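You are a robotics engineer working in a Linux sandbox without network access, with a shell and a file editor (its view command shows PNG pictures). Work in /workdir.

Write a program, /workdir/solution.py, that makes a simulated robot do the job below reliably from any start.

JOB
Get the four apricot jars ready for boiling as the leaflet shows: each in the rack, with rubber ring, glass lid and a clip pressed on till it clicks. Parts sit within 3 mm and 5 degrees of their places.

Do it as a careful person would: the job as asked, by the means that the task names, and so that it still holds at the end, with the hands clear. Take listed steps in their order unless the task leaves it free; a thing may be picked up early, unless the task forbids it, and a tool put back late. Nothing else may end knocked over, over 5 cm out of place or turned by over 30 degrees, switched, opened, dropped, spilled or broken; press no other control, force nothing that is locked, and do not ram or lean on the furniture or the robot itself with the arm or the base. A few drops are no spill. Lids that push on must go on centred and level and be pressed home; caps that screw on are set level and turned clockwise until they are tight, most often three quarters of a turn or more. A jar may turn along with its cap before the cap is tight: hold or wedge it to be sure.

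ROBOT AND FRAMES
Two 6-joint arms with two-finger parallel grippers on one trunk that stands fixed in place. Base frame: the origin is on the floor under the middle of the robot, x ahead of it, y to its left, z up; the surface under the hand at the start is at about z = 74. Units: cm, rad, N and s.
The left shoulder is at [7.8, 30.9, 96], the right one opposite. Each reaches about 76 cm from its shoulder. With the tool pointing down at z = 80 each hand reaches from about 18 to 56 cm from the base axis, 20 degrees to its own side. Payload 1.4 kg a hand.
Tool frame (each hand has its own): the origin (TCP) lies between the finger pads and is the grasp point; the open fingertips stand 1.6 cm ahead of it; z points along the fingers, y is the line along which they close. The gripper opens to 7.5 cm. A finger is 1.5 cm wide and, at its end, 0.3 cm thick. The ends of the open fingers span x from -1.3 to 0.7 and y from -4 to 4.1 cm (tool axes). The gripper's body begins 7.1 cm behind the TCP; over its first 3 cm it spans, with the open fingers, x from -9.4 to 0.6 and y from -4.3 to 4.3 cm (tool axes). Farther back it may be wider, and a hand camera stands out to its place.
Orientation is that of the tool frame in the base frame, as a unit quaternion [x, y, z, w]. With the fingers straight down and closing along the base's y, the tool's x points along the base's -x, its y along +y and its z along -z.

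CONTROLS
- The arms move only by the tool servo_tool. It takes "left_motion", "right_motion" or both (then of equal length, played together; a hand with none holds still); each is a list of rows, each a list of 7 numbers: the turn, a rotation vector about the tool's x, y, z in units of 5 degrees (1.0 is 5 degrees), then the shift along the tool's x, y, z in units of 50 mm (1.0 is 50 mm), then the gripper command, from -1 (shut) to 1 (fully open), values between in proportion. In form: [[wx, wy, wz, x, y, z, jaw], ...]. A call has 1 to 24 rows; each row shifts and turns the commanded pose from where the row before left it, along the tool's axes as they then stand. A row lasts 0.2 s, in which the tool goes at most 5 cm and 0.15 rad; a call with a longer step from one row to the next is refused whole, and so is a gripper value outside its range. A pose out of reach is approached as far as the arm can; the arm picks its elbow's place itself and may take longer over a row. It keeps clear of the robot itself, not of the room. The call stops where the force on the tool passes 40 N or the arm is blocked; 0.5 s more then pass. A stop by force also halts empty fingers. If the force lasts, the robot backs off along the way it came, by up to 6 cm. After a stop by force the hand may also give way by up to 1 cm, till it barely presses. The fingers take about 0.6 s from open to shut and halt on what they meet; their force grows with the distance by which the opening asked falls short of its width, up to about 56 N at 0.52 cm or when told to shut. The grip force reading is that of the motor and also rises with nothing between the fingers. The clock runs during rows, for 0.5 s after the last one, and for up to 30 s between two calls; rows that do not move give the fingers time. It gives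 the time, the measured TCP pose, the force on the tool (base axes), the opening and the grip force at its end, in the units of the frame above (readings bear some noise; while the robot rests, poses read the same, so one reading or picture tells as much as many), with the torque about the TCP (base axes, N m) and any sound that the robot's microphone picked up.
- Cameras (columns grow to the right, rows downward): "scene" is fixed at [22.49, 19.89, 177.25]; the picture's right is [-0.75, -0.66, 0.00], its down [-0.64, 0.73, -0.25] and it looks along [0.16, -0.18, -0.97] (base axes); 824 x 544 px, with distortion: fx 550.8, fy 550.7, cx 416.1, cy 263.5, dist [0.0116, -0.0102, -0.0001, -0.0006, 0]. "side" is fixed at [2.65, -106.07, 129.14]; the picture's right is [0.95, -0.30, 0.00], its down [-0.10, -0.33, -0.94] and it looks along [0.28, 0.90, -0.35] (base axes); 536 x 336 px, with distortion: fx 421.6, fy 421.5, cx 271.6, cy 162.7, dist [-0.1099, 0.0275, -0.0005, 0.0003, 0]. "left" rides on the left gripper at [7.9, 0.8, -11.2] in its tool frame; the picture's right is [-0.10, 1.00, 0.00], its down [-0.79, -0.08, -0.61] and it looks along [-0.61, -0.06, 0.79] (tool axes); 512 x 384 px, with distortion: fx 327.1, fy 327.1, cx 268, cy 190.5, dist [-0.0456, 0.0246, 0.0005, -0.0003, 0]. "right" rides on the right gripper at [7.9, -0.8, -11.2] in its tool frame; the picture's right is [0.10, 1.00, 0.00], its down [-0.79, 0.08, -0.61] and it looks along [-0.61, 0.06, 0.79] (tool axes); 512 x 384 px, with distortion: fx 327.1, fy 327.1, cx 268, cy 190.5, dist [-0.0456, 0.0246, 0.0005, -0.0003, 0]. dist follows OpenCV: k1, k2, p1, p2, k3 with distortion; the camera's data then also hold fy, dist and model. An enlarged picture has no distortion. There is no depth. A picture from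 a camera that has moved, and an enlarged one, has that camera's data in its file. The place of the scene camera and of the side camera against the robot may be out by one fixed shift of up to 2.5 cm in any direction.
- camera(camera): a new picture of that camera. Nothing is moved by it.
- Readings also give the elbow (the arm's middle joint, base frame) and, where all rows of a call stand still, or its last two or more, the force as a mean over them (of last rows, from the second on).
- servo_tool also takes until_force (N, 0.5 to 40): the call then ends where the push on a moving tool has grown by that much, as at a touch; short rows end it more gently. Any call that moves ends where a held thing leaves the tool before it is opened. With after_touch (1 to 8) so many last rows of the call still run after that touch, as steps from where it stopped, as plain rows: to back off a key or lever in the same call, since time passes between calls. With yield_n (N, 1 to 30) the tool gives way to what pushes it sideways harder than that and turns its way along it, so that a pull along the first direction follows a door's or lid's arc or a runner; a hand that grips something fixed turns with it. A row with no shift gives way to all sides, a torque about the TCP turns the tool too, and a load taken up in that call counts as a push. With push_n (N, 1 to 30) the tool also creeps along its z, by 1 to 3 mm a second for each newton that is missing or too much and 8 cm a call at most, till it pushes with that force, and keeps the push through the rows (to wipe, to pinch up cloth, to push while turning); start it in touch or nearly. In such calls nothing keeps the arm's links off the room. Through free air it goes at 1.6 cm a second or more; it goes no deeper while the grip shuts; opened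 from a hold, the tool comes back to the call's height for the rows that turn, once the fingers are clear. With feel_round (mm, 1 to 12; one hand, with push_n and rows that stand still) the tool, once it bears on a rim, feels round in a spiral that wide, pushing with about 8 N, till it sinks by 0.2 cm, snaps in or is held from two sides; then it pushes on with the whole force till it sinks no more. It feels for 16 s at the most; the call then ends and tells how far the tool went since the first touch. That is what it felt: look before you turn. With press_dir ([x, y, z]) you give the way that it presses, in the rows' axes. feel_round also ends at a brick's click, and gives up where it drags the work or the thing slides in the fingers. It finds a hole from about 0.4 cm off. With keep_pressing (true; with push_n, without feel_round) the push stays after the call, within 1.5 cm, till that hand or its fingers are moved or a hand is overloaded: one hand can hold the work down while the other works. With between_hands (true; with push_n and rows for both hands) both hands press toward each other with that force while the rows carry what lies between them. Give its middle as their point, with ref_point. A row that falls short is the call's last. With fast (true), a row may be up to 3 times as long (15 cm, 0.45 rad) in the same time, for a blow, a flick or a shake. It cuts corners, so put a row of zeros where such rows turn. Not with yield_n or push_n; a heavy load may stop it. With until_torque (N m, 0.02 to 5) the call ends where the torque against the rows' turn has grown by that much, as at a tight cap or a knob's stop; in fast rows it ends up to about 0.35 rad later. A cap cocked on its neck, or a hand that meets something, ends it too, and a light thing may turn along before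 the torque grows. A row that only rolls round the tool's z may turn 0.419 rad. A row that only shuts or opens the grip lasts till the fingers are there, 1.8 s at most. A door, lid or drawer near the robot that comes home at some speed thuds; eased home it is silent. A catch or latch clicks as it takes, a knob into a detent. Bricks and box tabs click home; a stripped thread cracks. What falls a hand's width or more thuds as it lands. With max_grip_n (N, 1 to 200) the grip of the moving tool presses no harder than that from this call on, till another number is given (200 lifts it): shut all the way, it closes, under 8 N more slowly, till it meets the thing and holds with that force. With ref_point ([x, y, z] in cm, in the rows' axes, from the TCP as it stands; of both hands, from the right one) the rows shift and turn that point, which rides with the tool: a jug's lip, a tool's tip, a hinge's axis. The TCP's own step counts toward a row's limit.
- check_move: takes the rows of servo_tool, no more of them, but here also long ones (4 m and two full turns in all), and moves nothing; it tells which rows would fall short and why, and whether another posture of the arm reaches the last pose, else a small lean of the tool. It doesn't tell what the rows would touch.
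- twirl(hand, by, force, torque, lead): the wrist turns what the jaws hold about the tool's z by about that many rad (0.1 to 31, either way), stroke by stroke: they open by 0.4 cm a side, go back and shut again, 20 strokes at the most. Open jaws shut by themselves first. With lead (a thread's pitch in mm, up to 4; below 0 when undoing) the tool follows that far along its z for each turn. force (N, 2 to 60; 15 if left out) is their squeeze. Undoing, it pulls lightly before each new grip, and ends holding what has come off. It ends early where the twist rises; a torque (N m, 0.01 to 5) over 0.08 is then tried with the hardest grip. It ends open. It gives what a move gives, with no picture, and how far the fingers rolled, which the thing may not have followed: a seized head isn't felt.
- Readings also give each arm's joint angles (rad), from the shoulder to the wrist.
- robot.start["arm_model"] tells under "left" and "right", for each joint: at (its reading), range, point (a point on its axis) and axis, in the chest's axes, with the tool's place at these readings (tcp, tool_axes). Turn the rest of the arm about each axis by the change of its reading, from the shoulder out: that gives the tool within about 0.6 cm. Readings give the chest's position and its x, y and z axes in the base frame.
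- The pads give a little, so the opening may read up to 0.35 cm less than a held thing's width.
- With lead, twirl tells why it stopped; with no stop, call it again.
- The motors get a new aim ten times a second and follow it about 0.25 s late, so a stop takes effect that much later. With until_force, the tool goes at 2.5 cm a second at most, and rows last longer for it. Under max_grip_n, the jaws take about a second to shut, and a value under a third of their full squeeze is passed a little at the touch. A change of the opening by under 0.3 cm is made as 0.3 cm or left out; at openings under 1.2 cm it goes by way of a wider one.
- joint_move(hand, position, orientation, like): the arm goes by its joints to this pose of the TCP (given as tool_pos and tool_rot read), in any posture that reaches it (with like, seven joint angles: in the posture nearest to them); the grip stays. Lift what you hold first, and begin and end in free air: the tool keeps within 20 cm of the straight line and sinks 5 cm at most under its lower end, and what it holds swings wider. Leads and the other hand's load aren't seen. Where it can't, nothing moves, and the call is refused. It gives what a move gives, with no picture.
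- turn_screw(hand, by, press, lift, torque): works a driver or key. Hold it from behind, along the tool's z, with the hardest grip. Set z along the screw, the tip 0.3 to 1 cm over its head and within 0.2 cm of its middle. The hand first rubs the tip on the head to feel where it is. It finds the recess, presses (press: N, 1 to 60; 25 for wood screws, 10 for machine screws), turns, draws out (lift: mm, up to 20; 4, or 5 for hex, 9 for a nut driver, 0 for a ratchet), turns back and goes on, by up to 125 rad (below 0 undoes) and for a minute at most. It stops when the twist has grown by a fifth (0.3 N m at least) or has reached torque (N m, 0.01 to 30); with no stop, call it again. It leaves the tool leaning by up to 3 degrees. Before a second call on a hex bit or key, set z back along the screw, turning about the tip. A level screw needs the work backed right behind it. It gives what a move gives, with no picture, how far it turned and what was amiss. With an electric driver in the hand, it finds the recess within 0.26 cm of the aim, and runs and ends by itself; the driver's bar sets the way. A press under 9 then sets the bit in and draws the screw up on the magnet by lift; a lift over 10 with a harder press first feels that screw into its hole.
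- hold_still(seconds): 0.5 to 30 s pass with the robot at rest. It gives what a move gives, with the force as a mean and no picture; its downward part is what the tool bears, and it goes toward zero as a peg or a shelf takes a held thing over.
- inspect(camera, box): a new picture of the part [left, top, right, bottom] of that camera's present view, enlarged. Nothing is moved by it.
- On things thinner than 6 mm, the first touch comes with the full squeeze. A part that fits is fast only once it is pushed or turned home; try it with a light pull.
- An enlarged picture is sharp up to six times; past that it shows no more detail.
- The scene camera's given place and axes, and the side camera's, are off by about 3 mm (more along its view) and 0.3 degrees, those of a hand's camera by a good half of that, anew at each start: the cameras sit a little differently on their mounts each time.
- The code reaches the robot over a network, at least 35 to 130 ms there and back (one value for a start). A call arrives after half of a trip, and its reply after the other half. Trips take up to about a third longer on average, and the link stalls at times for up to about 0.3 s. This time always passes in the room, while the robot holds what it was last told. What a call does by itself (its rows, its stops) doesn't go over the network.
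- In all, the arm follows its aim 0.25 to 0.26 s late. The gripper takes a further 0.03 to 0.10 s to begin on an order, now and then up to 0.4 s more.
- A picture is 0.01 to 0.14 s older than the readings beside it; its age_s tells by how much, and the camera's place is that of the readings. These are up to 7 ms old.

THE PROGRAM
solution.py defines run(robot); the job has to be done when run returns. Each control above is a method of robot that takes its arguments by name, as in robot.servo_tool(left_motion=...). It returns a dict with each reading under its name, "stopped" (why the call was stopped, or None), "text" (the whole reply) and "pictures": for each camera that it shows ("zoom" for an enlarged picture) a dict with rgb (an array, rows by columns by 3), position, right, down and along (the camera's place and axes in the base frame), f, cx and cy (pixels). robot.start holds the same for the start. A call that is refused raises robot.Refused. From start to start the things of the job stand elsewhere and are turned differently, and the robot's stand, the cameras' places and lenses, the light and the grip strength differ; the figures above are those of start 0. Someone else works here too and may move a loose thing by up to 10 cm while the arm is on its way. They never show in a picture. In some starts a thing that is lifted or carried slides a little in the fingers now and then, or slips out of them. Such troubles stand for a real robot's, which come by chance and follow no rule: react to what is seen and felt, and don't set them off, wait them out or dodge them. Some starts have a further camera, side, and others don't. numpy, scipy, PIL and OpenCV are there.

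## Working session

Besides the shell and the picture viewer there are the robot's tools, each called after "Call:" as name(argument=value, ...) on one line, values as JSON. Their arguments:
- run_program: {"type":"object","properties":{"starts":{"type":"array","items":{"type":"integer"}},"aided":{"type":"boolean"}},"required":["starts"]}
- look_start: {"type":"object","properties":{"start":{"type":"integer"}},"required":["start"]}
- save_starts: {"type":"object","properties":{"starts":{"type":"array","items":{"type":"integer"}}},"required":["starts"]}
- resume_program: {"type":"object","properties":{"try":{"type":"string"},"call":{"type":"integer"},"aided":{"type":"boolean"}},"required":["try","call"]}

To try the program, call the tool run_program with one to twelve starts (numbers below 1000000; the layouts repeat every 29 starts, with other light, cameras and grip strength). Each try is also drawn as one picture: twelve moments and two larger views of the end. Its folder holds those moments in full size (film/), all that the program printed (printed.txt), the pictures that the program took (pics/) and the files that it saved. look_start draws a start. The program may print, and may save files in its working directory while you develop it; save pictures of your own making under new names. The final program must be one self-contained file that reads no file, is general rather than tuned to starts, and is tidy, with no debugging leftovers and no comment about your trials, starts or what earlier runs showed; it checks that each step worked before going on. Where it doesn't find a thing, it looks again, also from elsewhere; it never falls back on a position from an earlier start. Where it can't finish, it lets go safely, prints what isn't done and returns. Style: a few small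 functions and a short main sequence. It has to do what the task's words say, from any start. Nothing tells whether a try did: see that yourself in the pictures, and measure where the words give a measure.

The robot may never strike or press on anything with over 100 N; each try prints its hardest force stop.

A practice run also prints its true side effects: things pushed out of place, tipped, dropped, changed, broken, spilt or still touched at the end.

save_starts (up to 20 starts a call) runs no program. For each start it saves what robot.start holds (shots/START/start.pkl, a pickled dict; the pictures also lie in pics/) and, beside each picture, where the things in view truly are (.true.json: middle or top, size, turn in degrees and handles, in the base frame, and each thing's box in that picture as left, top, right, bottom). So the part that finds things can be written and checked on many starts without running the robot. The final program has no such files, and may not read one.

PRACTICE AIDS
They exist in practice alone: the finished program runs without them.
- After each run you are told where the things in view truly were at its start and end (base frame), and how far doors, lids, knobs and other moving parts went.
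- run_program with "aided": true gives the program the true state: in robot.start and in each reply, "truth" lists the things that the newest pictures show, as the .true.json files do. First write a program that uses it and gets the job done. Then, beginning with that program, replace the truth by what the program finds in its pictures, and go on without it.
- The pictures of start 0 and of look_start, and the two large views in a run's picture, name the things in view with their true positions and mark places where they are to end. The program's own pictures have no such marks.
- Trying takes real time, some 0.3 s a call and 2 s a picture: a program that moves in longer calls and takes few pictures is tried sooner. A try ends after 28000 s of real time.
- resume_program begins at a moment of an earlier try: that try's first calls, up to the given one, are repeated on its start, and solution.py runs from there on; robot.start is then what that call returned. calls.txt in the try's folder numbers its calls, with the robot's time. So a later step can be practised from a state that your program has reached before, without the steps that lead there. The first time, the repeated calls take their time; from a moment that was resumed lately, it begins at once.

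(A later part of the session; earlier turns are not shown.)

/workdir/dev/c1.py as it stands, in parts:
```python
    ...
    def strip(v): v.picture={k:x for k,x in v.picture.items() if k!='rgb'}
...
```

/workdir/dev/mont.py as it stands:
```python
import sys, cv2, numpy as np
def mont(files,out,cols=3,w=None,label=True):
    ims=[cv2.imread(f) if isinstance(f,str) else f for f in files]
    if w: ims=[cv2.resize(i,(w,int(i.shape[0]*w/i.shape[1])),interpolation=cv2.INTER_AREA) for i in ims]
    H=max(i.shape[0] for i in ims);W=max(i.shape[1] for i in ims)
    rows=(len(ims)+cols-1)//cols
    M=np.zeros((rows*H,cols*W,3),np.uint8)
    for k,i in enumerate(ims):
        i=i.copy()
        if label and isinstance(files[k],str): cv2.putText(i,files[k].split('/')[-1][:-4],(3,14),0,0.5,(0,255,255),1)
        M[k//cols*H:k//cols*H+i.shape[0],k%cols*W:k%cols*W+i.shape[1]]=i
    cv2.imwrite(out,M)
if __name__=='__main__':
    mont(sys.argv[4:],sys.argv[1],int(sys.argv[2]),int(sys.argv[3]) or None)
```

```bash
cd /workdir && cat src/p5_see.py
```

```text
# ---------------------------------------------------------------- fitting outlines to pictures

# Round edges: radius, height, and which way the two faces beside the edge look (0: seen through glass).
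ROUND_EDGES = {
    "jar": [(1.94, 8.4, 0, 0), (1.94, 6.5, 0, 0), (2.87, 7.5, 1, 1), (2.87, 7.0, 1, -1), (2.38, 6.2, 1, 0),
            (2.38, 0.5, 1, -1), (2.77, 0.1, 1, -1)],
    "ring": [(RIM, 0.15, 1, 1), (RIM, -0.15, 1, -1), (RING_HOLE, 0.15, -1, 1), (RING_HOLE, -0.15, -1, -1)],
    "lid": [(2.85, 0.6, 1, 1), (2.85, -0.6, 1, -1), (2.26, 0.6, 0, 0), (2.36, 0.2, 0, 0), (0.77, 0.65, 0, 0)],
}
WALLS = {"jar": [(2.77, 0.4, 6.3), (2.38, 0.5, 6.2)], "ring": [], "lid": [(2.85, -0.5, 0.5)]}
# Cylinders (radius, low, high) whose outlines run just inside and just outside a thing's colour.
PAINT = {"jar": [(2.0, 1.0, 5.8), (2.9, -0.1, 6.8)], "ring": [(2.62, 0.05, 0.1), (3.25, -0.2, 0.2)],
         "lid": [(2.5, 0.3, 0.6), (3.3, -0.6, 0.6)]}
EDGE_LENGTH = {"jar": 60, "ring": 50, "lid": 50, "clip": 30, "fingers": 12}
SHARP_EDGES = {
    "clip": ([polyline(CLIP + Y * y, 0.35) for y in (-STRIP, STRIP)]
             + [polyline([fold - Y * STRIP, fold + Y * STRIP], 0.55) for fold in CLIP]),
    "fingers": [polyline(finger, 0.15) for finger in FINGERS],
}
# How far a fit may turn (rad) and shift (cm) its guess.
CLOSELY, FREELY, ON_THE_TOP = [0.08] * 3 + [0.4] * 3, [0.1] * 3 + [0.5] * 3, [0.1] * 3 + [0.4, 0.4, 0.15]
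RANDOM = np.random.default_rng(0)


def ramp(value, low, high):
    return np.clip((value - low) / (high - low), 0, 1)


def tint(rgb, kind, white):
    """How much each pixel has the colour of that kind of thing, from 0 to 1."""
    r, g, b = np.moveaxis(np.log(cv2.GaussianBlur(np.float32(rgb), (0, 0), 0.8) + 8) - np.float32(white), -1, 0)
    if kind == "jar":
        return ramp(r - b, 0.25, 0.45) * ramp(r - g, 0.1, 0.22) * ramp(g - b - 0.45 * (r - g), -0.02, 0.06)
    if kind == "ring":
        return ramp(r - g, 0.35, 0.6) * ramp(g - b - 0.5 * (r - g), 0.05, -0.05)
    if kind == "lid":
        return ramp(g - (r + b) / 2, 0.04, 0.09) * ramp(g - b, -0.09, -0.02) * ramp(g - b, 0.45, 0.3) * ramp(g - r, 0.0, 0.08)
    if kind == "mat":
        return ramp(b - r, 0.3, 0.45) * ramp(b - g, 0.08, 0.16)
    return np.zeros_like(r)


def edges(rgb):
    """Sharp edges as vectors at twice their angle, faint ones nearly as long as strong ones."""
    logs = cv2.GaussianBlur(np.log(np.float32(rgb) + 20), (0, 0), 0.9)
    gx, gy = [cv2.Sobel(logs, cv2.CV_32F, *order) for order in ((1, 0), (0, 1))]
    field = cv2.GaussianBlur(np.dstack([(gy * gy - gx * gx).sum(2), -2 * (gx * gy).sum(2)]), (0, 0), 0.8)
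    energy = norm(field, axis=2)
    floor = 4 * np.median(energy) + 1e-4
    strength = np.sqrt(energy)
    crest = np.maximum(strength - cv2.GaussianBlur(cv2.erode(strength, np.ones((7, 7))), (0, 0), 2) - 0.5 * np.sqrt(floor), 0)
    return field * (crest / (cv2.dilate(strength, np.ones((5, 5))) + np.sqrt(floor)) * 1.3 / (energy + 1e-9))[..., None]


def arc(eye, radius, z, side, face, rule=np.logical_or):
    points, out = circle(radius, z, int(14 * radius) + 4), circle(1, 0, int(14 * radius) + 4)
    seen = rule(side * ((eye - points) * out).sum(1) >= 0, face * (eye[2] - z) > 0)
    return points[seen], np.cross(Z, out[seen]) * 2 * np.pi * radius / len(points)


def flanks(eye, radius, low, high):
    """The two straight lines in the outline of a cylinder."""
    if norm(eye[:2]) < 1.2 * radius:
        return []
    feet = [rot(Z * (heading(eye) + sign * np.arccos(radius / norm(eye[:2])))) @ X * radius for sign in (1, -1)]
    return [polyline([foot + Z * low, foot + Z * high], 0.45) for foot in feet]


def outline(kind, eye):
    """Short pieces (middles and spans) of the edges seen from an eye, in the thing's own frame."""
    lines = SHARP_EDGES.get(kind) or ([arc(eye, *edge) for edge in ROUND_EDGES[kind]]
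                                      + [line for wall in WALLS[kind] for line in flanks(eye, *wall)])
    return [np.concatenate(part) for part in zip(*lines)]


def marks(view, kind, T):
    """Points of a thing at T with what the picture should hold there: two edge terms and the colour."""
    eye = apply(inv(T), view.T[:3, 3])
    points, spans = outline(kind, eye)
    flat, ends = [view.project(apply(T, p)) @ [1, 1j] / view.scale(T[:3, 3]) for p in (points, points + spans)]
    length, way = np.abs(ends - flat), np.exp(1j * np.angle(ends - flat))
    apart = np.complex64((flat - flat[:, None]) / way[:, None])
    overlap = np.exp(-0.5 * ((apart.real / 0.3) ** 2 + (apart.imag / 0.1) ** 2)) @ length / (0.3 * np.sqrt(2 * np.pi))
    terms = way ** 2 * length / np.maximum(overlap, 1) / EDGE_LENGTH[kind]
    terms = np.c_[terms.real, terms.imag, np.zeros(len(terms))]
    for (radius, low, high), weight in zip(PAINT.get(kind, ()), (0.25, -0.2)):
        lines = [arc(eye, radius, z, 1, face, np.logical_xor) for z, face in ((low, -1), (high, 1))] + flanks(eye, radius, low, high)
        paint = np.concatenate([line[0] for line in lines])
        points, terms = np.r_[points, paint], np.r_[terms, np.tile(Z * weight / len(paint), (len(paint), 1))]
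    return points, np.float32(terms / max(view.inside(view.project(apply(T, points))).mean(), 0.7))


def features(view, kind, blur):
    """The picture's edges and colour, blurred by so many pixels."""
    if "edges" not in view.cache:
        view.cache["edges"] = edges(view.rgb)
    if kind not in view.cache:
        view.cache[kind] = tint(view.rgb, kind, view.white)
    blur = round(max(blur, 0.7), 1)
    if (kind, blur) not in view.cache:
        both = cv2.GaussianBlur(np.float32(np.dstack([view.cache["edges"], view.cache[kind]])), (0, 0), blur)
        both[..., :2] = (both[..., :2] - 0.7 * cv2.blur(both[..., :2], (int(3 * blur + 6) * 2 + 1,) * 2)) * (1 + blur / 4)
        view.cache[kind, blur] = both
    return view.cache[kind, blur]


def fit(view, kind, T, spread, axes=np.eye(3), blurs=(0.12, 0.07, 0.035)):
    """The pose near T that suits the picture best. spread: how far it may be turned and shifted, in the given axes."""
    middle, spread = SHAPE[kind].mean(0), np.asarray(spread, float)
    centre, scale = apply(T, middle), view.scale(apply(T, middle))

    def poses(x):
        R = Rotation.from_rotvec(x[:, :3] @ axes.T).as_matrix() @ T[:3, :3]
        return R, centre + x[:, 3:] @ axes.T - R @ middle

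    def rate(x, points, terms, blur):
        R, p = poses(x)
        pixels = np.float32(view.project(points @ R.transpose(0, 2, 1) + p[:, None]))
        found = cv2.remap(features(view, kind, blur * scale), pixels, None, cv2.INTER_LINEAR)
        return found.reshape(len(x), -1) @ terms.ravel() - 0.004 * ((x / spread) ** 2).sum(1)

    mean, found, ray = np.zeros(6), T, unit(centre - view.T[:3, 3]) @ axes
    for blur in blurs:
        model, weight = marks(view, kind, found), np.diag(1 / spread ** 2 + np.repeat([(1.8 / blur) ** 2, 0.05], 3))
        weight[3:, 3:] += (np.eye(3) - np.outer(ray, ray) * (1 - (3.5 * scale / view.f) ** 2)) / (1.5 * blur) ** 2
        root = np.linalg.cholesky(inv(weight))
        for _ in range(5):
            x = mean + np.r_[np.zeros((1, 6)), RANDOM.standard_normal((99, 6))] @ root.T
            best = x[np.argsort(-rate(x, *model, blur))[:10]]
            moves, mean = best - mean, best.mean(0)
            root = np.linalg.cholesky(0.7 * moves.T @ moves / len(best) + 0.22 * root @ root.T)
        found = pose(*[part[0] for part in poses(mean[None])])
    points, terms = marks(view, kind, found)
    painted = np.float32(view.project(apply(found, points[terms[:, 2] > 0])))
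    colour = cv2.remap(view.cache[kind], painted[None], None, cv2.INTER_LINEAR).mean() if kind in PAINT else 1.0
    return Thing(kind, found, rate(mean[None], points, terms, blurs[-1])[0], colour)


def rests(kind):
    """The ways in which a thing can lie on a level top."""
    if kind == "clip":
        return ([rot(Z * yaw * DEG) @ rot(X * roll * DEG) for yaw in range(0, 360, 12) for roll in (68, 90, 112)]
                + [rot(Z * yaw * DEG) @ rot(X * roll * DEG) for yaw in range(0, 180, 12) for roll in (0, 180)])
    leaning = [rot(axis * 13 * DEG) for axis in circle(1, 0, 8)]
    return [np.eye(3)] + leaning + [rot(axis * np.pi / 2) for axis in circle(1, 0, 30) if kind == "jar"]


def resting(kind, R, spot):
    points = SHAPE[kind] @ R.T
    return pose(R, spot - np.r_[points.mean(0)[:2], points[:, 2].min()])


def likeliest_of(things):
    return max(things, key=lambda thing: thing.score)


def search(view, kind, guesses, within, spread, keep=8):
    """Slide each guessed pose over the picture by up to so many cm, then fit the best of them."""
    centre = apply(guesses[0], SHAPE[kind].mean(0))
    step = 0.16 * view.scale(centre)
    size, free = 41, int(within / 0.16)
    grid = np.stack(np.meshgrid(*[np.arange(-size - free, size + free + 1)] * 2), -1) * step + view.project(centre)
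    patch = cv2.remap(features(view, kind, 1.1 * step), np.float32(grid), None, cv2.INTER_LINEAR)
    found = []
    for T in guesses:
        points, terms = marks(view, kind, T)
        cells = np.clip(np.round((view.project(apply(T, points)) - view.project(centre)) / step).astype(int), -size, size) + size
        template = np.zeros((2 * size + 1, 2 * size + 1, 3), np.float32)
        np.add.at(template, (cells[:, 1], cells[:, 0]), terms)
        _, score, _, place = cv2.minMaxLoc(cv2.matchTemplate(patch, template, cv2.TM_CCORR))
        middle = apply(T, SHAPE[kind].mean(0))
        found.append((score, shift(view.at_height(view.project(middle) + (np.array(place) - free) * step, middle[2])[0] - middle) @ T))
    found.sort(key=lambda f: -f[0])
    rough = sorted((fit(view, kind, T, spread, blurs=(0.12, 0.07)) for _, T in found[:keep]), key=lambda thing: -thing.score)
    return likeliest_of(fit(view, kind, thing.T, spread, blurs=(0.06, 0.035)) for thing in rough[:2])


def both_ways(view, jar):
    """A jar on its side looks much the same either way round: the fits for the given way and for the other."""
    hinge = shift(apply(jar.T, Z * 3.35))
    across = unit(np.cross(hinge[:3, 3] - view.T[:3, 3], jar.T[:3, 2]))
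    return [search(view, "jar", [hinge @ turn(across * (way + tip)) @ inv(hinge) @ jar.T for tip in (0, 0.17, -0.17)],
                   1.0, FREELY) for way in (0, np.pi)]


def recognise(view, kind, guesses, within, spread):
    thing = search(view, kind, guesses, within, spread)
    return likeliest_of(both_ways(view, thing)) if kind == "jar" and lying(thing) else thing
```

```bash
cd /workdir && ls runs/043_start9/ov | awk '$1>="0940" && $1<="1010"' | tr '\n' ' '; dev/py dev/mont.py tmp/m.jpg 3 520 runs/043_start9/ov/0952_load_clip.jpg runs/043_start9/ov/0953_true_seat_lid.jpg runs/043_start9/ov/0960_load_clip.jpg runs/043_start4/ov/0648_load_clip.jpg runs/043_start4/ov/0649_true_seat_lid.jpg runs/043_start23/ov/0538_load_clip.jpg
```

```text
0945_load_clip.jpg 0946_true_seat_lid.jpg 0952_load_clip.jpg 0953_true_seat_lid.jpg 0960_load_clip.jpg 0969_id_clip.jpg 0975_approach_clip.jpg 0981_pick_clip.jpg 0993_load_clip.jpg 0994_true_seat_lid.jpg 0998_load_clip.jpg 0999_true_seat_lid.jpg 1006_load_clip.jpg 
```

View /workdir/tmp/m.jpg

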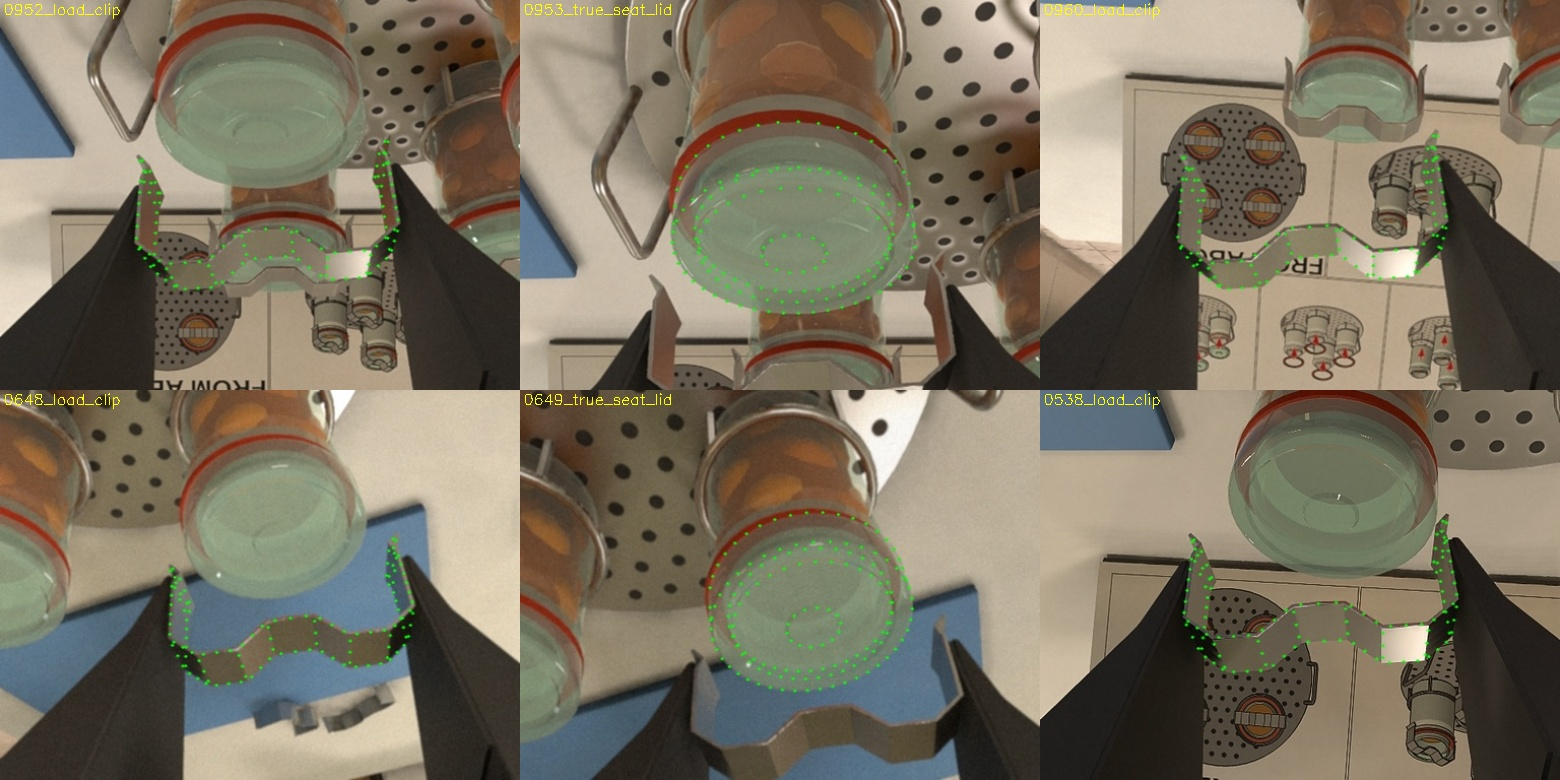

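```bash
cd /workdir && cat src/p4_room.py; grep -n "CLIP" src/p1_geom.py src/p2_rack.py src/p7_plan.py | cut -c1-220
```

```text
# ---------------------------------------------------------------- the things and the room they leave

def circle(radius, z, count=48):
    angles = np.arange(count) * 2 * np.pi / count
    return np.c_[radius * np.cos(angles), radius * np.sin(angles), np.full(count, z)]


def polyline(corners, step):
    """Middles and spans of short pieces of a line through the corners."""
    points, spans = [], []
    for a, b in zip(corners, corners[1:]):
        count = max(1, round(norm(b - a) / step))
        points += [a + (b - a) * (k + 0.5) / count for k in range(count)]
        spans += [(b - a) / count] * count
    return np.array(points), np.array(spans)


# A jar's origin is at its foot, a ring's and a lid's in the middle, a clip's where it bears on the lid.
# A clip's x runs from leg to leg and its y across the strip.
RIM, JAR_TOP, RING_HOLE, PEG, STRIP = 2.9, 8.4, 2.35, 2.07, 0.8
CLIP = np.array([(0.61, 0, 0), (1.42, 0, 0.75), (2.44, 0, 0.75), (3.15, 0, 0.16), (3.15, 0, -1.8), (3.01, 0, -2.11),
                 (3.29, 0, -2.47)])
CLIP = np.r_[CLIP[::-1] * [-1, 1, 1], CLIP]
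FINGER = np.array([(0.65, 0.9, -1.59), (0.65, 0.75, -1.19), (0.65, 0.25, 1.52), (0.65, -0.03, 1.4), (-0.48, 0, 1.54), (-2.11, 0.03, -0.28)])
FINGERS = [(FINGER + Y * OPEN / 2) * [1, side, 1] for side in (1, -1)]
SHAPE = {
    "fingers": np.concatenate(FINGERS),
    "jar": np.concatenate([circle(RIM, z, 20) for z in np.linspace(0, 7.5, 7)] + [circle(r, JAR_TOP, 16) for r in (1.2, 2.3)]),
    "ring": np.r_[circle(RIM, 0.15, 24), circle(RIM, -0.15, 24), circle(1.3, 0, 8)],
    "lid": np.r_[circle(RIM, 0.6, 24), circle(RIM, -0.6, 24), circle(1.5, 0.6, 12)],
    "clip": np.concatenate([polyline(CLIP + Y * y, 0.6)[0] for y in (-STRIP, STRIP)]),
}
SEAT = {"jar": 0.0, "ring": 7.65, "lid": 8.4, "clip": 9.1}
RACK_SHAPE = np.concatenate([circle(3.4, 3.0, 20) + holder for holder in HOLDERS] + [
    polyline(np.array([(x, -3, 4.0), (x, 3, 4.0)]), 0.7)[0] for x in (-11.8, 11.8)])
TRUNK = np.array([(x, y, z) for y in np.arange(-43, 44, 2.0)
                  for x, z in [(16.8, z) for z in (78, 81, 84)] + [(x, 86.8) for x in (16.8, 14, 11, 8)]])
TRUNK = np.concatenate([TRUNK] + [circle(6.0, z, 16) + (7.8, y, 0) for y in (-30.9, 30.9) for z in np.arange(89, 105, 2.5)])
# Boxes (low and high corner) round the hand, mirrored in y; those of the fingers count from their inner faces.
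FINGER_BOXES = np.array([[(-1.2, 0, 0), (0.7, 0.5, 1.57)], [(-2.6, 0, -1.5), (0.8, 0.8, 0)],
                         [(-4.3, 0, -3.5), (0.8, 1.6, -1.5)], [(-7, 0, -7), (0.8, 2.3, -3.5)]])
BODY_BOXES = np.array([[(-9.4, 0, -10), (0.8, 4.8, -7)], [(-8, 0, -14), (-0.8, 3.6, -10)],
                       [(-13, 0, -26), (3, 8, -14)], [(0, 0, -13), (9.6, 2.3, -9.8)]])
HAND_SHAPE = np.concatenate([np.mgrid[tuple(slice(a, b, 1j * (int((b - a) / 2.5) + 2)) for a, b in box.T)].reshape(3, -1).T * [1, side, 1]
                             for box in np.r_[FINGER_BOXES, BODY_BOXES] for side in (1, -1)])
CUBE = np.array(list(itertools.product((-1, 1), repeat=3)))


class Thing:
    def __init__(self, kind, T, score=0.0, colour=1.0):
        self.kind, self.T, self.score, self.colour, self.holder = kind, T, score, colour, None

    @property
    def points(self):
        return apply(self.T, SHAPE[self.kind])

    @property
    def middle(self):
        return self.points.mean(0)

    @property
    def foot(self):
        return np.r_[self.middle[:2], self.points[:, 2].min()]

    @property
    def tilt(self):
        return np.arccos(np.clip(self.T[2, 2], -1, 1))


def lying(thing):
    return 45 * DEG < thing.tilt < 135 * DEG


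def clash(thing, other):
    """Whether two things would have to share their room, so that one of them is an illusion."""
    apart = thing.middle - other.middle
    if other.holder is not None and thing.kind != other.kind and apart[2] > -1 and thing.colour > 0.06:
        return False
    return norm(apart[:2]) < 1.5 + sum(part.kind != "clip" for part in (thing, other))


def clearance(T, opening, obstacles):
    """Least distance from the fingers and from the rest of the hand at T to the obstacle points."""
    near = (obstacles - T[:3, 3]) @ T[:3, :3]
    near = near[norm(near - [-2, 0, -10], axis=1) < 24]
    near[:, 1] = np.abs(near[:, 1])
    boxes = np.r_[FINGER_BOXES + Y * opening / 2, BODY_BOXES]
    outside = np.maximum(boxes[:, :1] - near, near - boxes[:, 1:])
    gaps = (norm(np.maximum(outside, 0), axis=2) + np.minimum(outside.max(2), 0)).min(1, initial=9)
    up = T[2, :3]
    lowest = T[2, 3] + np.minimum(BODY_BOXES[:, 0] * up, BODY_BOXES[:, 1] * up)[:, [0, 2]].sum(1) - BODY_BOXES[:, 1, 1] * abs(up[1])
    return gaps[:4].min(), min(gaps[4:].min(), lowest.min() - MAT + 0.4)
```

```bash
cd /workdir && cat src/p7_plan.py
```

```text
# ---------------------------------------------------------------- choosing grips and ways

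# A grip: the tool's pose in the thing's frame, the point between the pads that counts, the opening
# for the approach, the squeeze, and the openings at which the thing is held properly.
Grip = collections.namedtuple("Grip", "T pad opening force widths")
Move = collections.namedtuple("Move", "rating arm thing grip goals goal")
HOVER = 6.0
YAWS = np.arange(0, 360, 15) * DEG
LEANS = np.arange(0.05, 0.86, 0.1)
PARK = {"left": aim(1.3, 0.35, (15, 62, 100)), "right": aim(-1.1, 0.35, (21, -60, 100))}
MEETING_PLACES = list(itertools.product((33, 39), (-9, -1), (93, 99)))
FINGER_LOWS = np.r_[FINGER, [(-7, 0, -6)]]


def grip_at(frame, pad, opening, force, widths):
    return Grip(frame @ shift(-np.array(pad, float)), np.array(pad, float), opening, force, widths)


def clip_by_legs(frame):
    return grip_at(shift(-Z * 0.9) @ frame, (0, 0, 0.75), OPEN, 45, (6.0, 6.9))


def grips(room, thing, handover=False):
    """Groups of grips; those of one group leave the same choice of poses for setting the thing down."""
    kind = thing.kind
    if kind == "jar":
        leans = np.outer([1, -1], [0.6, 0.75, 0.9, 1.05, 1.57, 1.9, 2.2]).ravel() if lying(thing) else np.arange(0.05, 1.4, 0.1)
        height = 4.4 if lying(thing) else 6.6
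        return [[grip_at(aim(yaw, lean, Z * height), (0, 0, 0), OPEN, 40, (5.1, 6.0)) for yaw in YAWS] for lean in leans]
    if kind == "lid":
        return [[grip_at(aim(yaw, lean), (0.2, 0, 1.2), OPEN, 20, (5.3, 6.0)) for yaw in YAWS]
                for lean in np.r_[-0.45:0.7:0.1, 0.7:1.1:0.03]]
    if kind == "ring":
        mat = min(room.mats, key=lambda mat: norm(mat[0][:3, 3] - thing.middle))[0] if room.mats else np.eye(4)
        yaws = heading(mat[:3, 0] @ thing.T[:3, :3]) + np.add.outer(np.arange(4) * 90, [0, -12, 12]).ravel() * DEG
        return [[grip_at(aim(yaw, lean) @ shift(Y * side * 2.67), (0.1, 0, 1.2), 1.1, 15, (0.2, 0.8)) for yaw in yaws]
                for lean in LEANS[1:] for side in (1, -1)]
    upward = turn(-X * np.round(np.arctan2(*thing.T[2, 1:3]) / (np.pi / 2)) * np.pi / 2)
    pinches = [grip_at(upward @ aim(yaw, 0, Z * 0.3) @ turn(X * roll) @ turn(-Y * lean), (0.05, 0, 1.0), 2.3, 25, (0.05, 1.1))
               for yaw in (0, np.pi) for lean in np.r_[-0.55:0.8:0.1] for roll in (0, 0.2, -0.2, 0.4, -0.4) if lying(thing)]
    if handover:
        return [[grip for grip in pinches if grip.T[2, 1] > 0 and grip.T[0, 2] * grip.T[0, 0] < -0.1]]
    spans = [clip_by_legs(upward @ aim(yaw, lean)) for yaw in (np.pi / 2, -np.pi / 2) for lean in np.r_[-0.45:1.0:0.1]]
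    return [[grip] for grip in pinches + spans]


def astride(grip):
    """For a ring: the tool's pose with the open fingers on either side of it, nearer the one opposite the grip."""
    return grip.T @ shift(Y * inv(grip.T)[1, 3] * (1 - 0.5 / 2.67))


def ease(room, arm, T, opening, obstacles):
    """How comfortably the hand stands at T; minus infinity if it cannot."""
    u = arm.solve(T, 0.05)
    if u is None:
        return -np.inf
    tips = apply(T, np.concatenate([(FINGER_LOWS + Y * opening / 2) * [1, side, 1] for side in (1, -1)]))
    fingers, body = clearance(T, opening, obstacles)
    height = (tips[:, 2] - room.floor(tips)).min()
    if fingers < 0.25 or body < 0.8 or height < -0.55:
        return -np.inf
    margin = np.minimum(u - LOWEST, HIGHEST - u).min()
    return (1.5 * min(fingers, 1.2) + 0.5 * min(body, 3) + 2 * min(height, 0.1) + 4 * min(margin, 0.35)
            - 0.3 * abs(u[4]) - 0.2 * abs(u[5]) + room.unease * RANDOM.standard_normal())


def best(options, rate):
    """The highest rating and the option that has it."""
    return max(((rate(option), option) for option in options), key=lambda rated: rated[0], default=(-np.inf, None))


def best_goal(room, arm, thing, held, opening, goals):
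    """The best of the goals for a thing whose pose in the tool's frame is held."""
    obstacles = room.obstacles(thing, *room.beneath(goals[0][:3, 3]))
    return best(goals, lambda goal: ease(room, arm, goal @ inv(held), opening, obstacles))


def plan_move(room, arm, thing, goals):
    """The best way for one arm to take a thing to one of the goals (None: to the other hand)."""
    obstacles, moves = room.obstacles(thing, *room.beneath(thing.middle)), []

    def rate(grip):
        rating = ease(room, arm, thing.T @ grip.T, grip.opening, obstacles) - 1.5 * abs(np.arcsin(-grip.T[2, 0]) - 0.35) * (thing.kind != "clip")
        if thing.kind == "clip" and lying(thing):
            rating -= 4 * abs(grip.T[2, 2]) + abs(grip.T[1, 0] + 0.25)
        return min(rating, ease(room, arm, thing.T @ astride(grip), OPEN, obstacles)) if thing.kind == "ring" else rating

    for group in grips(room, thing, handover=goals is None):
        rating, grip = best(group, rate)
        if rating > -np.inf:
            end, goal = (0, None) if goals is None else best_goal(room, arm, thing, inv(grip.T), grip.opening, goals)
            moves.append(Move(rating + end, arm, thing, grip, goals, goal))
    rating, move = best(moves, lambda move: move.rating)
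    return move if rating > -np.inf else None


def best_move(room, moves):
    return best(filter(None, moves), lambda move: move.rating + (move.arm is room.left))[1]


def turned(T, kind):
    """The poses that are as good as T for that kind of thing."""
    return [T @ turn(Z * yaw) for yaw in ((0, np.pi) if kind == "clip" else YAWS)]


def plan_direct(room, thing, holder):
    """The move that ends in the holder, for a clip on its side by way of both hands."""
    if thing.kind == "clip" and lying(thing):
        return plan_move(room, room.right, thing, None)
    seats = turned(room.seat(thing.kind, holder), thing.kind)
    return best_move(room, [plan_move(room, arm, thing, seats) for arm in (room.left, room.right)])


def free_spots(room, thing, near):
    """Flat, empty places between the mats' outer edges, the nearest first."""
    corners = [apply(frame, CUBE * np.r_[half, 0]) for frame, half in room.mats] + [apply(room.rack, circle(11, 0))]
    hull, taken = cv2.convexHull(np.float32(np.concatenate(corners)[:, :2])), cKDTree(np.concatenate([room.obstacles(thing)] + room.pegs)[:, :2])
    radius, spots = 5.0 if thing.kind == "jar" else 4.0, []
    for spot in sorted(np.mgrid[20:66:1.5, -40:56:1.5, 0:1].reshape(3, -1).T, key=lambda spot: norm(spot[:2] - near)):
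        if (cv2.pointPolygonTest(hull, spot[:2].tolist(), True) > 2 and taken.query(spot[:2])[0] > radius + 1.5
                and all(norm(spot - other) > 5 for other in spots)):
            heights = room.floor(spot + circle(radius, 0, 16))
            if np.ptp(heights) == 0 and heights[0] != PLATE:
                spots.append(spot)
                yield spot + Z * heights[0]


def stagings(room, thing, spot):
    """Sets of resting poses at a spot from which the thing is easier to take, the most useful first."""
    kind, ahead = thing.kind, heading(spot - (room.left if thing.kind == "jar" else room.right).base)
    if kind != "clip":
        sets = [[rot(Z * yaw) for yaw in YAWS]]
        if kind == "lid":
            sets.append([rot(Z * yaw) @ thing.T[:3, :3] for yaw in YAWS])
        if kind == "jar" and lying(thing):
            sets.append([rot(Z * (ahead + way)) @ rot(X * np.pi / 2) @ rot(Z * yaw) for way in (0, np.pi) for yaw in YAWS])
    elif lying(thing):
        sets = [[rot(Z * (ahead + yaw * DEG)) @ rot(X * np.pi / 2) @ rot(Z * flip) for yaw in yaws for flip in (0, np.pi)]
                for yaws in ((180, 160, 200), (135, 225), (110, 250), (80, 280))]
    else:
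        rolls = np.array([80, 68, 58]) if thing.tilt < 1 else np.array([100, 112, 122])
        sets = [[rot(Z * yaw) @ rot(X * way * roll * DEG) for yaw in YAWS for way in (1, -1)] for roll in rolls]
    return [[resting(kind, R, spot) for R in turns] for turns in sets]


def settled(kind, T):
    """How a thing comes to rest when let go at T: a clip that leans far enough falls on its side."""
    if kind == "lid":
        return resting(kind, np.eye(3), Thing(kind, T).foot)
    if kind != "clip" or not lying(Thing(kind, T)):
        return T
    back = unit(T[:3, 2] * [1, 1, 0])
    return resting(kind, np.c_[np.cross(Z, back), Z, back], Thing(kind, T).foot)


def plan_detour(room, thing, holder):
    """A move to a free spot, if possible to one from which the thing can go straight to the holder."""
    arms = (room.left, room.right)[::1 if thing.kind in ("jar", "ring") else -1]
    near = {"jar": (42, 30), "ring": (42, 30), "lid": (37, 0), "clip": (38, -22)}[thing.kind]
    moves, start = [], thing.T
    for arm, spot in itertools.product(arms, list(itertools.islice(free_spots(room, thing, near), 5))):
        move = next(filter(None, (plan_move(room, arm, thing, goals) for goals in stagings(room, thing, spot))), None)
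        if move:
            thing.T = settled(thing.kind, move.goal)
            onward, thing.T = plan_direct(room, thing, holder), start
            if onward:
                return move
            moves.append(move)
    return moves[0] if moves else None


def plan(room, kind, holder):
    """The next move towards getting a thing of that kind into the holder."""
    things = room.loose(kind)
    stray = [thing for thing in things if room.beneath(thing.middle) or norm((thing.middle - room.rack[:3, 3])[:2]) < 11]
    for choice in (stray, things):
        move = best_move(room, [plan_direct(room, thing, holder) for thing in choice])
        move = move or next(filter(None, (plan_detour(room, thing, holder) for thing in choice)), None)
        if move:
            return move
    raise Trouble("no %s can be taken" % kind)


def plan_take(room, holder):
    """The left hand's grip for the clip in the right hand, and its goals: the seat, or else a stand for the right hand."""
    clip, hand = room.right.load, apply(shift(Z * 100) @ inv(room.right.load.T), HAND_SHAPE)
    stands = ([resting("clip", rot(Z * yaw * DEG), spot) for yaw in (75, 90, 105, 255, 270, 285)] for spot in free_spots(room, clip, (38, -2)))
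    for goals in itertools.chain([turned(room.seat("clip", holder), "clip")], itertools.islice(stands, 5)):
        rating, grip = best([clip_by_legs(aim(np.pi / 2, lean)) for lean in LEANS], lambda grip: (
            best_goal(room, room.left, clip, inv(grip.T), OPEN, goals)[0] + 1.5 * grip.T[2, 0]
            + 3 * min(*clearance(shift(Z * 100) @ grip.T, OPEN, hand), 1)))
        if rating > -np.inf:
            return grip, goals
    raise Trouble("the left hand has no place for a clip")


def plan_meeting(room, grip):
    """A pose in which the right hand holds its clip level, so that the left hand can come down on it with that grip."""
    clip, obstacles = room.right.load, room.obstacles()

    def rate(T):
        if room.right.solve(T, 0.1) is None:
            return -np.inf
        take, higher, hover = [shift(Z * up) @ T @ clip.T @ grip.T for up in (0, 3, HOVER)]
        eases = [ease(room, room.right, T, 1, obstacles)] + [ease(room, room.left, U, OPEN, obstacles) for U in (take, hover)]
        return min(eases) + min(*clearance(higher, OPEN, apply(T, HAND_SHAPE)), 2) - 1.5 * take[2, 2]

    rating, T = best([pose(rot(Z * yaw) @ rot(X * tilt * DEG), place) @ inv(clip.T)
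                      for place in MEETING_PLACES for yaw in YAWS for tilt in range(0, 61, 15)], rate)
    if rating == -np.inf:
        raise Trouble("the clip cannot be handed over")
    return T


def raised(arm, T, height):
    """A pose within reach at that height, above T or a little nearer to the shoulder."""
    inward = unit((arm.base - T[:3, 3]) * [1, 1, 0])
    for back, tip in ((0, 0), (3, 0), (0, 0.2), (6, 0), (0, 0.4), (10, 0), (15, 0), (6, 0.4)):
        via = pose(rot(np.cross(Z, inward) * tip) @ T[:3, :3], T[:3, 3] + Z * (height - T[2, 3]) + inward * back)
        if arm.solve(via, 0.03) is not None:
            return [via]
    return []


def leeway(arm, T, obstacles):
    """Least distance from the hand at T and its load to the obstacles (a tree of points)."""
    load = obstacles.query(apply(T, arm.load.points), distance_upper_bound=4)[0].min() if arm.load else np.inf
    return min(*clearance(T, arm.width, obstacles.data), load)


def travel(room, arm, goal):
    """Go to a pose by a way that keeps the hand and its load clear of everything."""
    if norm(arm.T - goal) < 0.01:
        return
    if arm.unsure:
        arm.resync()
    other = room.right if arm is room.left else room.left
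    obstacles, ways = cKDTree(np.r_[room.obstacles(), apply(other.T, HAND_SHAPE)]), []
    for height in (0, 86, 91, 96, 101, 106):
        vias = [via for T in (arm.T, goal) if T[2, 3] < height - 1 for via in raised(arm, T, height)]
        if vias or not height:
            path = arm.path(vias + [goal])
            gaps = np.array([leeway(arm, arm.model(u, arm.slack, arm.error), obstacles)
                             for a, b in zip([arm.u] + path, path) for u in ((a + b) / 2, b)])
            ways.append(((np.maximum(3 - gaps, 0) ** 3).sum() + 0.1 * len(path), gaps, path))
            if gaps.min() >= 3:
                break
    _, gaps, path = min(ways, key=lambda way: way[0])
    if gaps.min() < min(0.6, gaps[0], gaps[-1]) - 0.3:
        raise Trouble("the %s hand has no clear way" % arm.side)
    if arm.follow(path) or norm(arm.miss(goal)) > 3:
        raise Trouble("the %s hand was held up on its way" % arm.side)
```

```bash
cd /workdir && cat > tmp/ps.py <<'E'
import sys,re,glob
for f in sorted(glob.glob('/workdir/runs/%s_start*/log.txt'%sys.argv[1])):
    L=[re.sub(r' +',' ',l.strip()).replace('[ ','[').replace(' ]',']') for l in open(f)]
    print('==',f.split('/')[-2])
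    load=seat=low=''; 
    for i,l in enumerate(L):
        if ' load clip' in l: load=l[l.index('tilt'):]
        if 'true_seat lid' in l: seat=l[l.index('err'):l.index(' T ')] if 'err' in l else ''
        if 'lowered' in l: low=l[l.index('miss')+5:l.index(' F ')]
        if ' bear 5 ' in l and ' bear' not in L[i-1]:
            j=i; out=''
            while j<len(L) and (' bear ' in L[j] or 'SOUND' in L[j] or 'STOP' in L[j]):
                if 'SOUND' in L[j]: out+=' SNAP'
                if 'STOP' in L[j]: out+=' stop'
                j+=1
            b=[x for x in L[i:j] if ' bear ' in x][-2]
            print(l.split()[0],'|',load,'|',seat,'|',low,'|',b[b.index('bear')+5:b.rindex('[')],out)
E
dev/py tmp/ps.py 043
```

```text
== 043_start0
== 043_start11
== 043_start13
605 | tilt 1.3 | err [-0.07 0.18 -0.29] | [-0.05 -0.05 -0.18] [0.4 -1.2 0.1] | 17 [-0.36 0.06 -0.56]   SNAP
699 | tilt 2.8 err [-0.13 0.11 -0.31] T 3 | err [-0.16 0.2 -0.25] | [0.23 -0.19 -0.18] [2.7 -3. 0.] | 29 [-0.5 0.28 -1.23]  
726 | tilt 2.3 err [-0. 0.11 -0.22] T 2 | err [-0.09 0.1 -0.15] | [-0.01 0.1 -0.11] [-1.8 1.7 0.1] | 14 [-0.2 -0.01 -0.35]   SNAP
818 | tilt 2.7 err [-0.05 0.05 -0.23] T 3 | err [-0.07 0.05 -0.18] | [-0.24 -0.04 -0.12] [0.8 -0.4 -0.1] | 29 [-0.23 0.22 -0.82]  
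845 | tilt 2.2 err [-0.08 0.02 -0.12] T 3 | err [-0.17 0.06 -0.17] | [-0.4 -0.05 -0.04] [2.1 -1. -0.2] | 29 [-0.22 0.33 -0.92]  
873 | tilt 4.4 err [-0.13 0.06 -0.2] T 6 | err [-0.17 0.04 -0.27] | [-0.21 -0.11 -0.41] [7.5 -6.2 0.] | 29 [-0.16 0.48 -0.97]  
897 | tilt 0.9 err [-0. 0.02 -0.02] T 1 | err [-0.01 0.03 -0.04] | [-0.03 0.05 -0.13] [-1. 0.2 -0.] | 23 [-0.1 0.16 -0.46]   SNAP
987 | tilt 4.2 err [-0.03 0.08 -0.25] T 5 | err [-0.18 0.16 -0.18] | [-0.16 -0.12 -0.1] [2. 0.5 -0.1] | 23 [-0.43 0.17 -0.64]   SNAP
== 043_start15
587 | tilt 3.7 err [0.16 -0.31 -0.11] T 2 | err [0.14 -0.32 -0.12] | [0.03 0.05 -0.24] [2.9 0.8 0.] | 23 [-0.23 -0.22 -0.27]   SNAP stop
714 | tilt 2.3 | err [0.09 -0.02 0.11] | [-0.01 0.09 0.13] [0.8 1. 0.] | 29 [-0.6 0.37 -1.27]  
738 | tilt 3.6 | err [0.13 -0.02 0.04] | [0.12 0.02 -0.] [-1. 1.6 -0.] | 17 [-0.31 0.11 -0.6]   SNAP
812 | tilt 4.6 err [0.05 -0.2 -0.08] T 3 | err [0.01 -0.07 -0.05] | [-0.1 -0.2 -0.27] [7.1 -3.5 -0.2] | 29 [-0.38 0.58 -1.36]  
832 | tilt 1.4 err [-0.03 -0.2 0.01] T 3 | err [0.01 -0.26 -0.02] | [0.06 0.01 -0.06] [-1.2 -0.3 0.] | 17 [-0.19 0.19 -0.61]   SNAP
954 | tilt 5.5 err [0.01 -0.18 -0.14] T 4 | err [-0. -0.04 -0.09] | [0.05 -0.23 -0.38] [10.4 -2.9 0.1] | 29 [-0.51 0.6 -1.38]  
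1077 | tilt 7.3 err [0.12 -0.31 -0.08] T 5 | err [0.07 -0.08 0.01] | [-0.14 -0.22 -0.15] [11.6 -3.4 -0.2] | 29 [-0.64 0.27 -1.31]  
1156 | tilt 4.8 err [-0.05 -0.12 -0.16] T 3 | err [-0.01 -0.04 -0.19] | [-0.21 -0.31 -0.55] [13.6 -3. -0.4] | 29 [-0.46 0.37 -1.18]  
1182 | tilt 5.3 err [-0.03 -0.41 -0.23] T 7 | err [-0.03 -0.2 -0.15] | [0.04 0.1 -0.33] [-6.8 -1.6 0.] | 23 [-0.27 0.18 -0.96]   SNAP
== 043_start19
706 | tilt 2.0 err [0.23 0.15 0.19] T 2 | err [0.28 0.12 0.06] | [-0.05 -0.18 -0.36] [4.2 -0.9 -0.1] | 26 [-0.49 0.15 -1.34]   SNAP
791 | tilt 3.1 | err [0.15 0.18 0.12] | [-0.07 -0.19 -0.22] [4.8 1.5 -0.] | 23 [-0.1 -0.16 -0.15]   stop
861 | tilt 2.0 | err [0.14 0.21 0.02] | [-0.03 0.01 0.1] [1.2 0.1 0.3] | 11 [-0.08 0.06 -0.18]   SNAP
990 | tilt 2.8 err [0.25 0.11 0.03] T 2 | err [0.03 0.17 0.04] | [-0.05 -0.03 0.] [-0. 0.5 0.] | 20 [-0.35 0.12 -0.66]   SNAP
1080 | tilt 2.4 err [0.15 0.17 -0.02] T 1 | err [0.01 0.21 0.02] | [-0.01 -0.05 -0.08] [0.7 0.2 -0.2] | 17 [-0.3 0.11 -0.55]   SNAP
== 043_start2
== 043_start23
522 | tilt 3.6 err [0.12 -0.02 0.05] T 3 | err [0.12 -0.05 0.02] | [-0.13 -0.06 -0.32] [6.2 -0.7 -0.1] | 29 [-0.51 0.46 -1.1]  
595 | tilt 4.1 err [0.03 0.05 0.01] T 3 | err [-0.08 -0.01 0.12] | [-0.04 -0.09 -0.07] [3.1 0.5 -0.1] | 17 [-0.02 0.17 -0.42]   SNAP
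723 | tilt 4.3 | err [-0.11 0.09 0.06] | [0. -0.11 -0.1] [0.3 0.8 -0.1] | 23 [-0.01 0.08 -0.45]   SNAP
796 | tilt 5.2 err [0.19 0.06 -0.05] T 5 | err [0.04 0. -0.05] | [0.01 0.03 -0.08] [1.8 1.1 0.1] | 14 [-0.17 0.11 -0.23]   SNAP
== 043_start4
636 | tilt 3.0 err [-0. 0.02 -0.08] T 4 | err [0.03 0.13 0.02] | [0.04 -0.04 0.11] [-1. -0.2 -0.] | 29 [-0.56 0.13 -0.78]  
757 | tilt 4.0 err [0.15 0. -0.06] T 3 | err [0.15 0.11 0.07] | [-0.1 -0.04 0.08] [-3.2 1.3 -0.] | 29 [-0.48 -0.01 -0.81]  
780 | tilt 3.7 err [0.08 -0.18 -0.2] T 3 | err [0.05 -0.07 -0.04] | [0.02 -0.07 -0.11] [-1.2 1.6 0.] | 23 [-0.23 -0.12 -0.58]   SNAP
849 | tilt 4.9 | err [0.08 0.04 0.11] | [-0.05 0.01 -0.24] [-3.2 -6.2 -0.] | 17 [-0.3 0.02 -0.97]   SNAP
938 | tilt 2.2 err [0.06 -0.13 -0.08] T 3 | err [0.07 -0.05 0.04] | [0.04 0.01 -0.01] [-1.9 -1. -0.2] | 23 [-0.18 -0.06 -0.44]   SNAP
== 043_start8
== 043_start9
624 | tilt 1.2 err [0.09 -0.08 -0.2] T 2 | err [-0.01 -0.02 -0.19] | [0.19 -0.02 -0.64] [0.2 -2.5 0.1] | 20 [-0.01 -0.15 -0.03]   stop
648 | tilt 2.7 err [-0.07 -0.11 -0.04] T 3 | err [0.09 -0.06 -0.21] | [-0.41 0.01 -0.25] [4.4 -3.7 -0.] | 20 [-0.06 0.12 -0.08]   stop
718 | tilt 2.4 err [0.01 -0.14 0.02] T 1 | err [0.13 -0.12 -0.07] | [0.06 -0.01 -0.03] [-3. 1.5 -0.1] | 20 [0. 0.15 -0.16]   stop
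743 | tilt 5.4 err [-0.16 -0.08 -0.12] T 4 | err [-0.04 -0.01 -0.18] | [-0.13 0.44 -0.53] [-10.3 4. -0.] | 20 [0.01 0.03 0.04]   stop
767 | tilt 0.9 err [-0.11 -0.03 -0.06] T 2 | err [0.01 -0.06 -0.12] | [-0.36 0.18 -0.27] [0.4 -0.8 -0.] | 17 [-0.21 -0.33 0.13]   stop
787 | tilt 1.7 err [-0.07 -0.02 -0.04] T 2 | err [0.02 -0.03 -0.08] | [-0.02 0.04 -0.21] [1.2 1.2 0.3] | 17 [-0.25 -0.21 -0.03]   SNAP stop
863 | tilt 2.5 | err [0.25 -0.1 -0.04] | [-0. -0.02 -0.2] [1.5 1.6 0.] | 29 [-0.52 0.06 -1.2]  
888 | tilt 2.9 | err [0.01 -0.1 -0.05] | [-0.08 -0.03 -0.16] [1.5 -0.9 0.1] | 23 [-0.4 -0.04 -1.04]   SNAP
1057 | tilt 0.5 err [-0.16 0.12 -0.12] T 0 | err [-0.27 0.17 -0.21] | [-0.26 0.11 -0.22] [-0.3 -1.2 -0.] | 20 [-0.58 -0.14 -0.73]   SNAP
1157 | tilt 3.2 err [-0.05 0.05 -0.15] T 3 | err [-0.09 -0.01 -0.12] | [0.04 -0.01 -0.1] [2.7 -0.3 -0.1] | 26 [-0.31 0.16 -0.78]   SNAP
```

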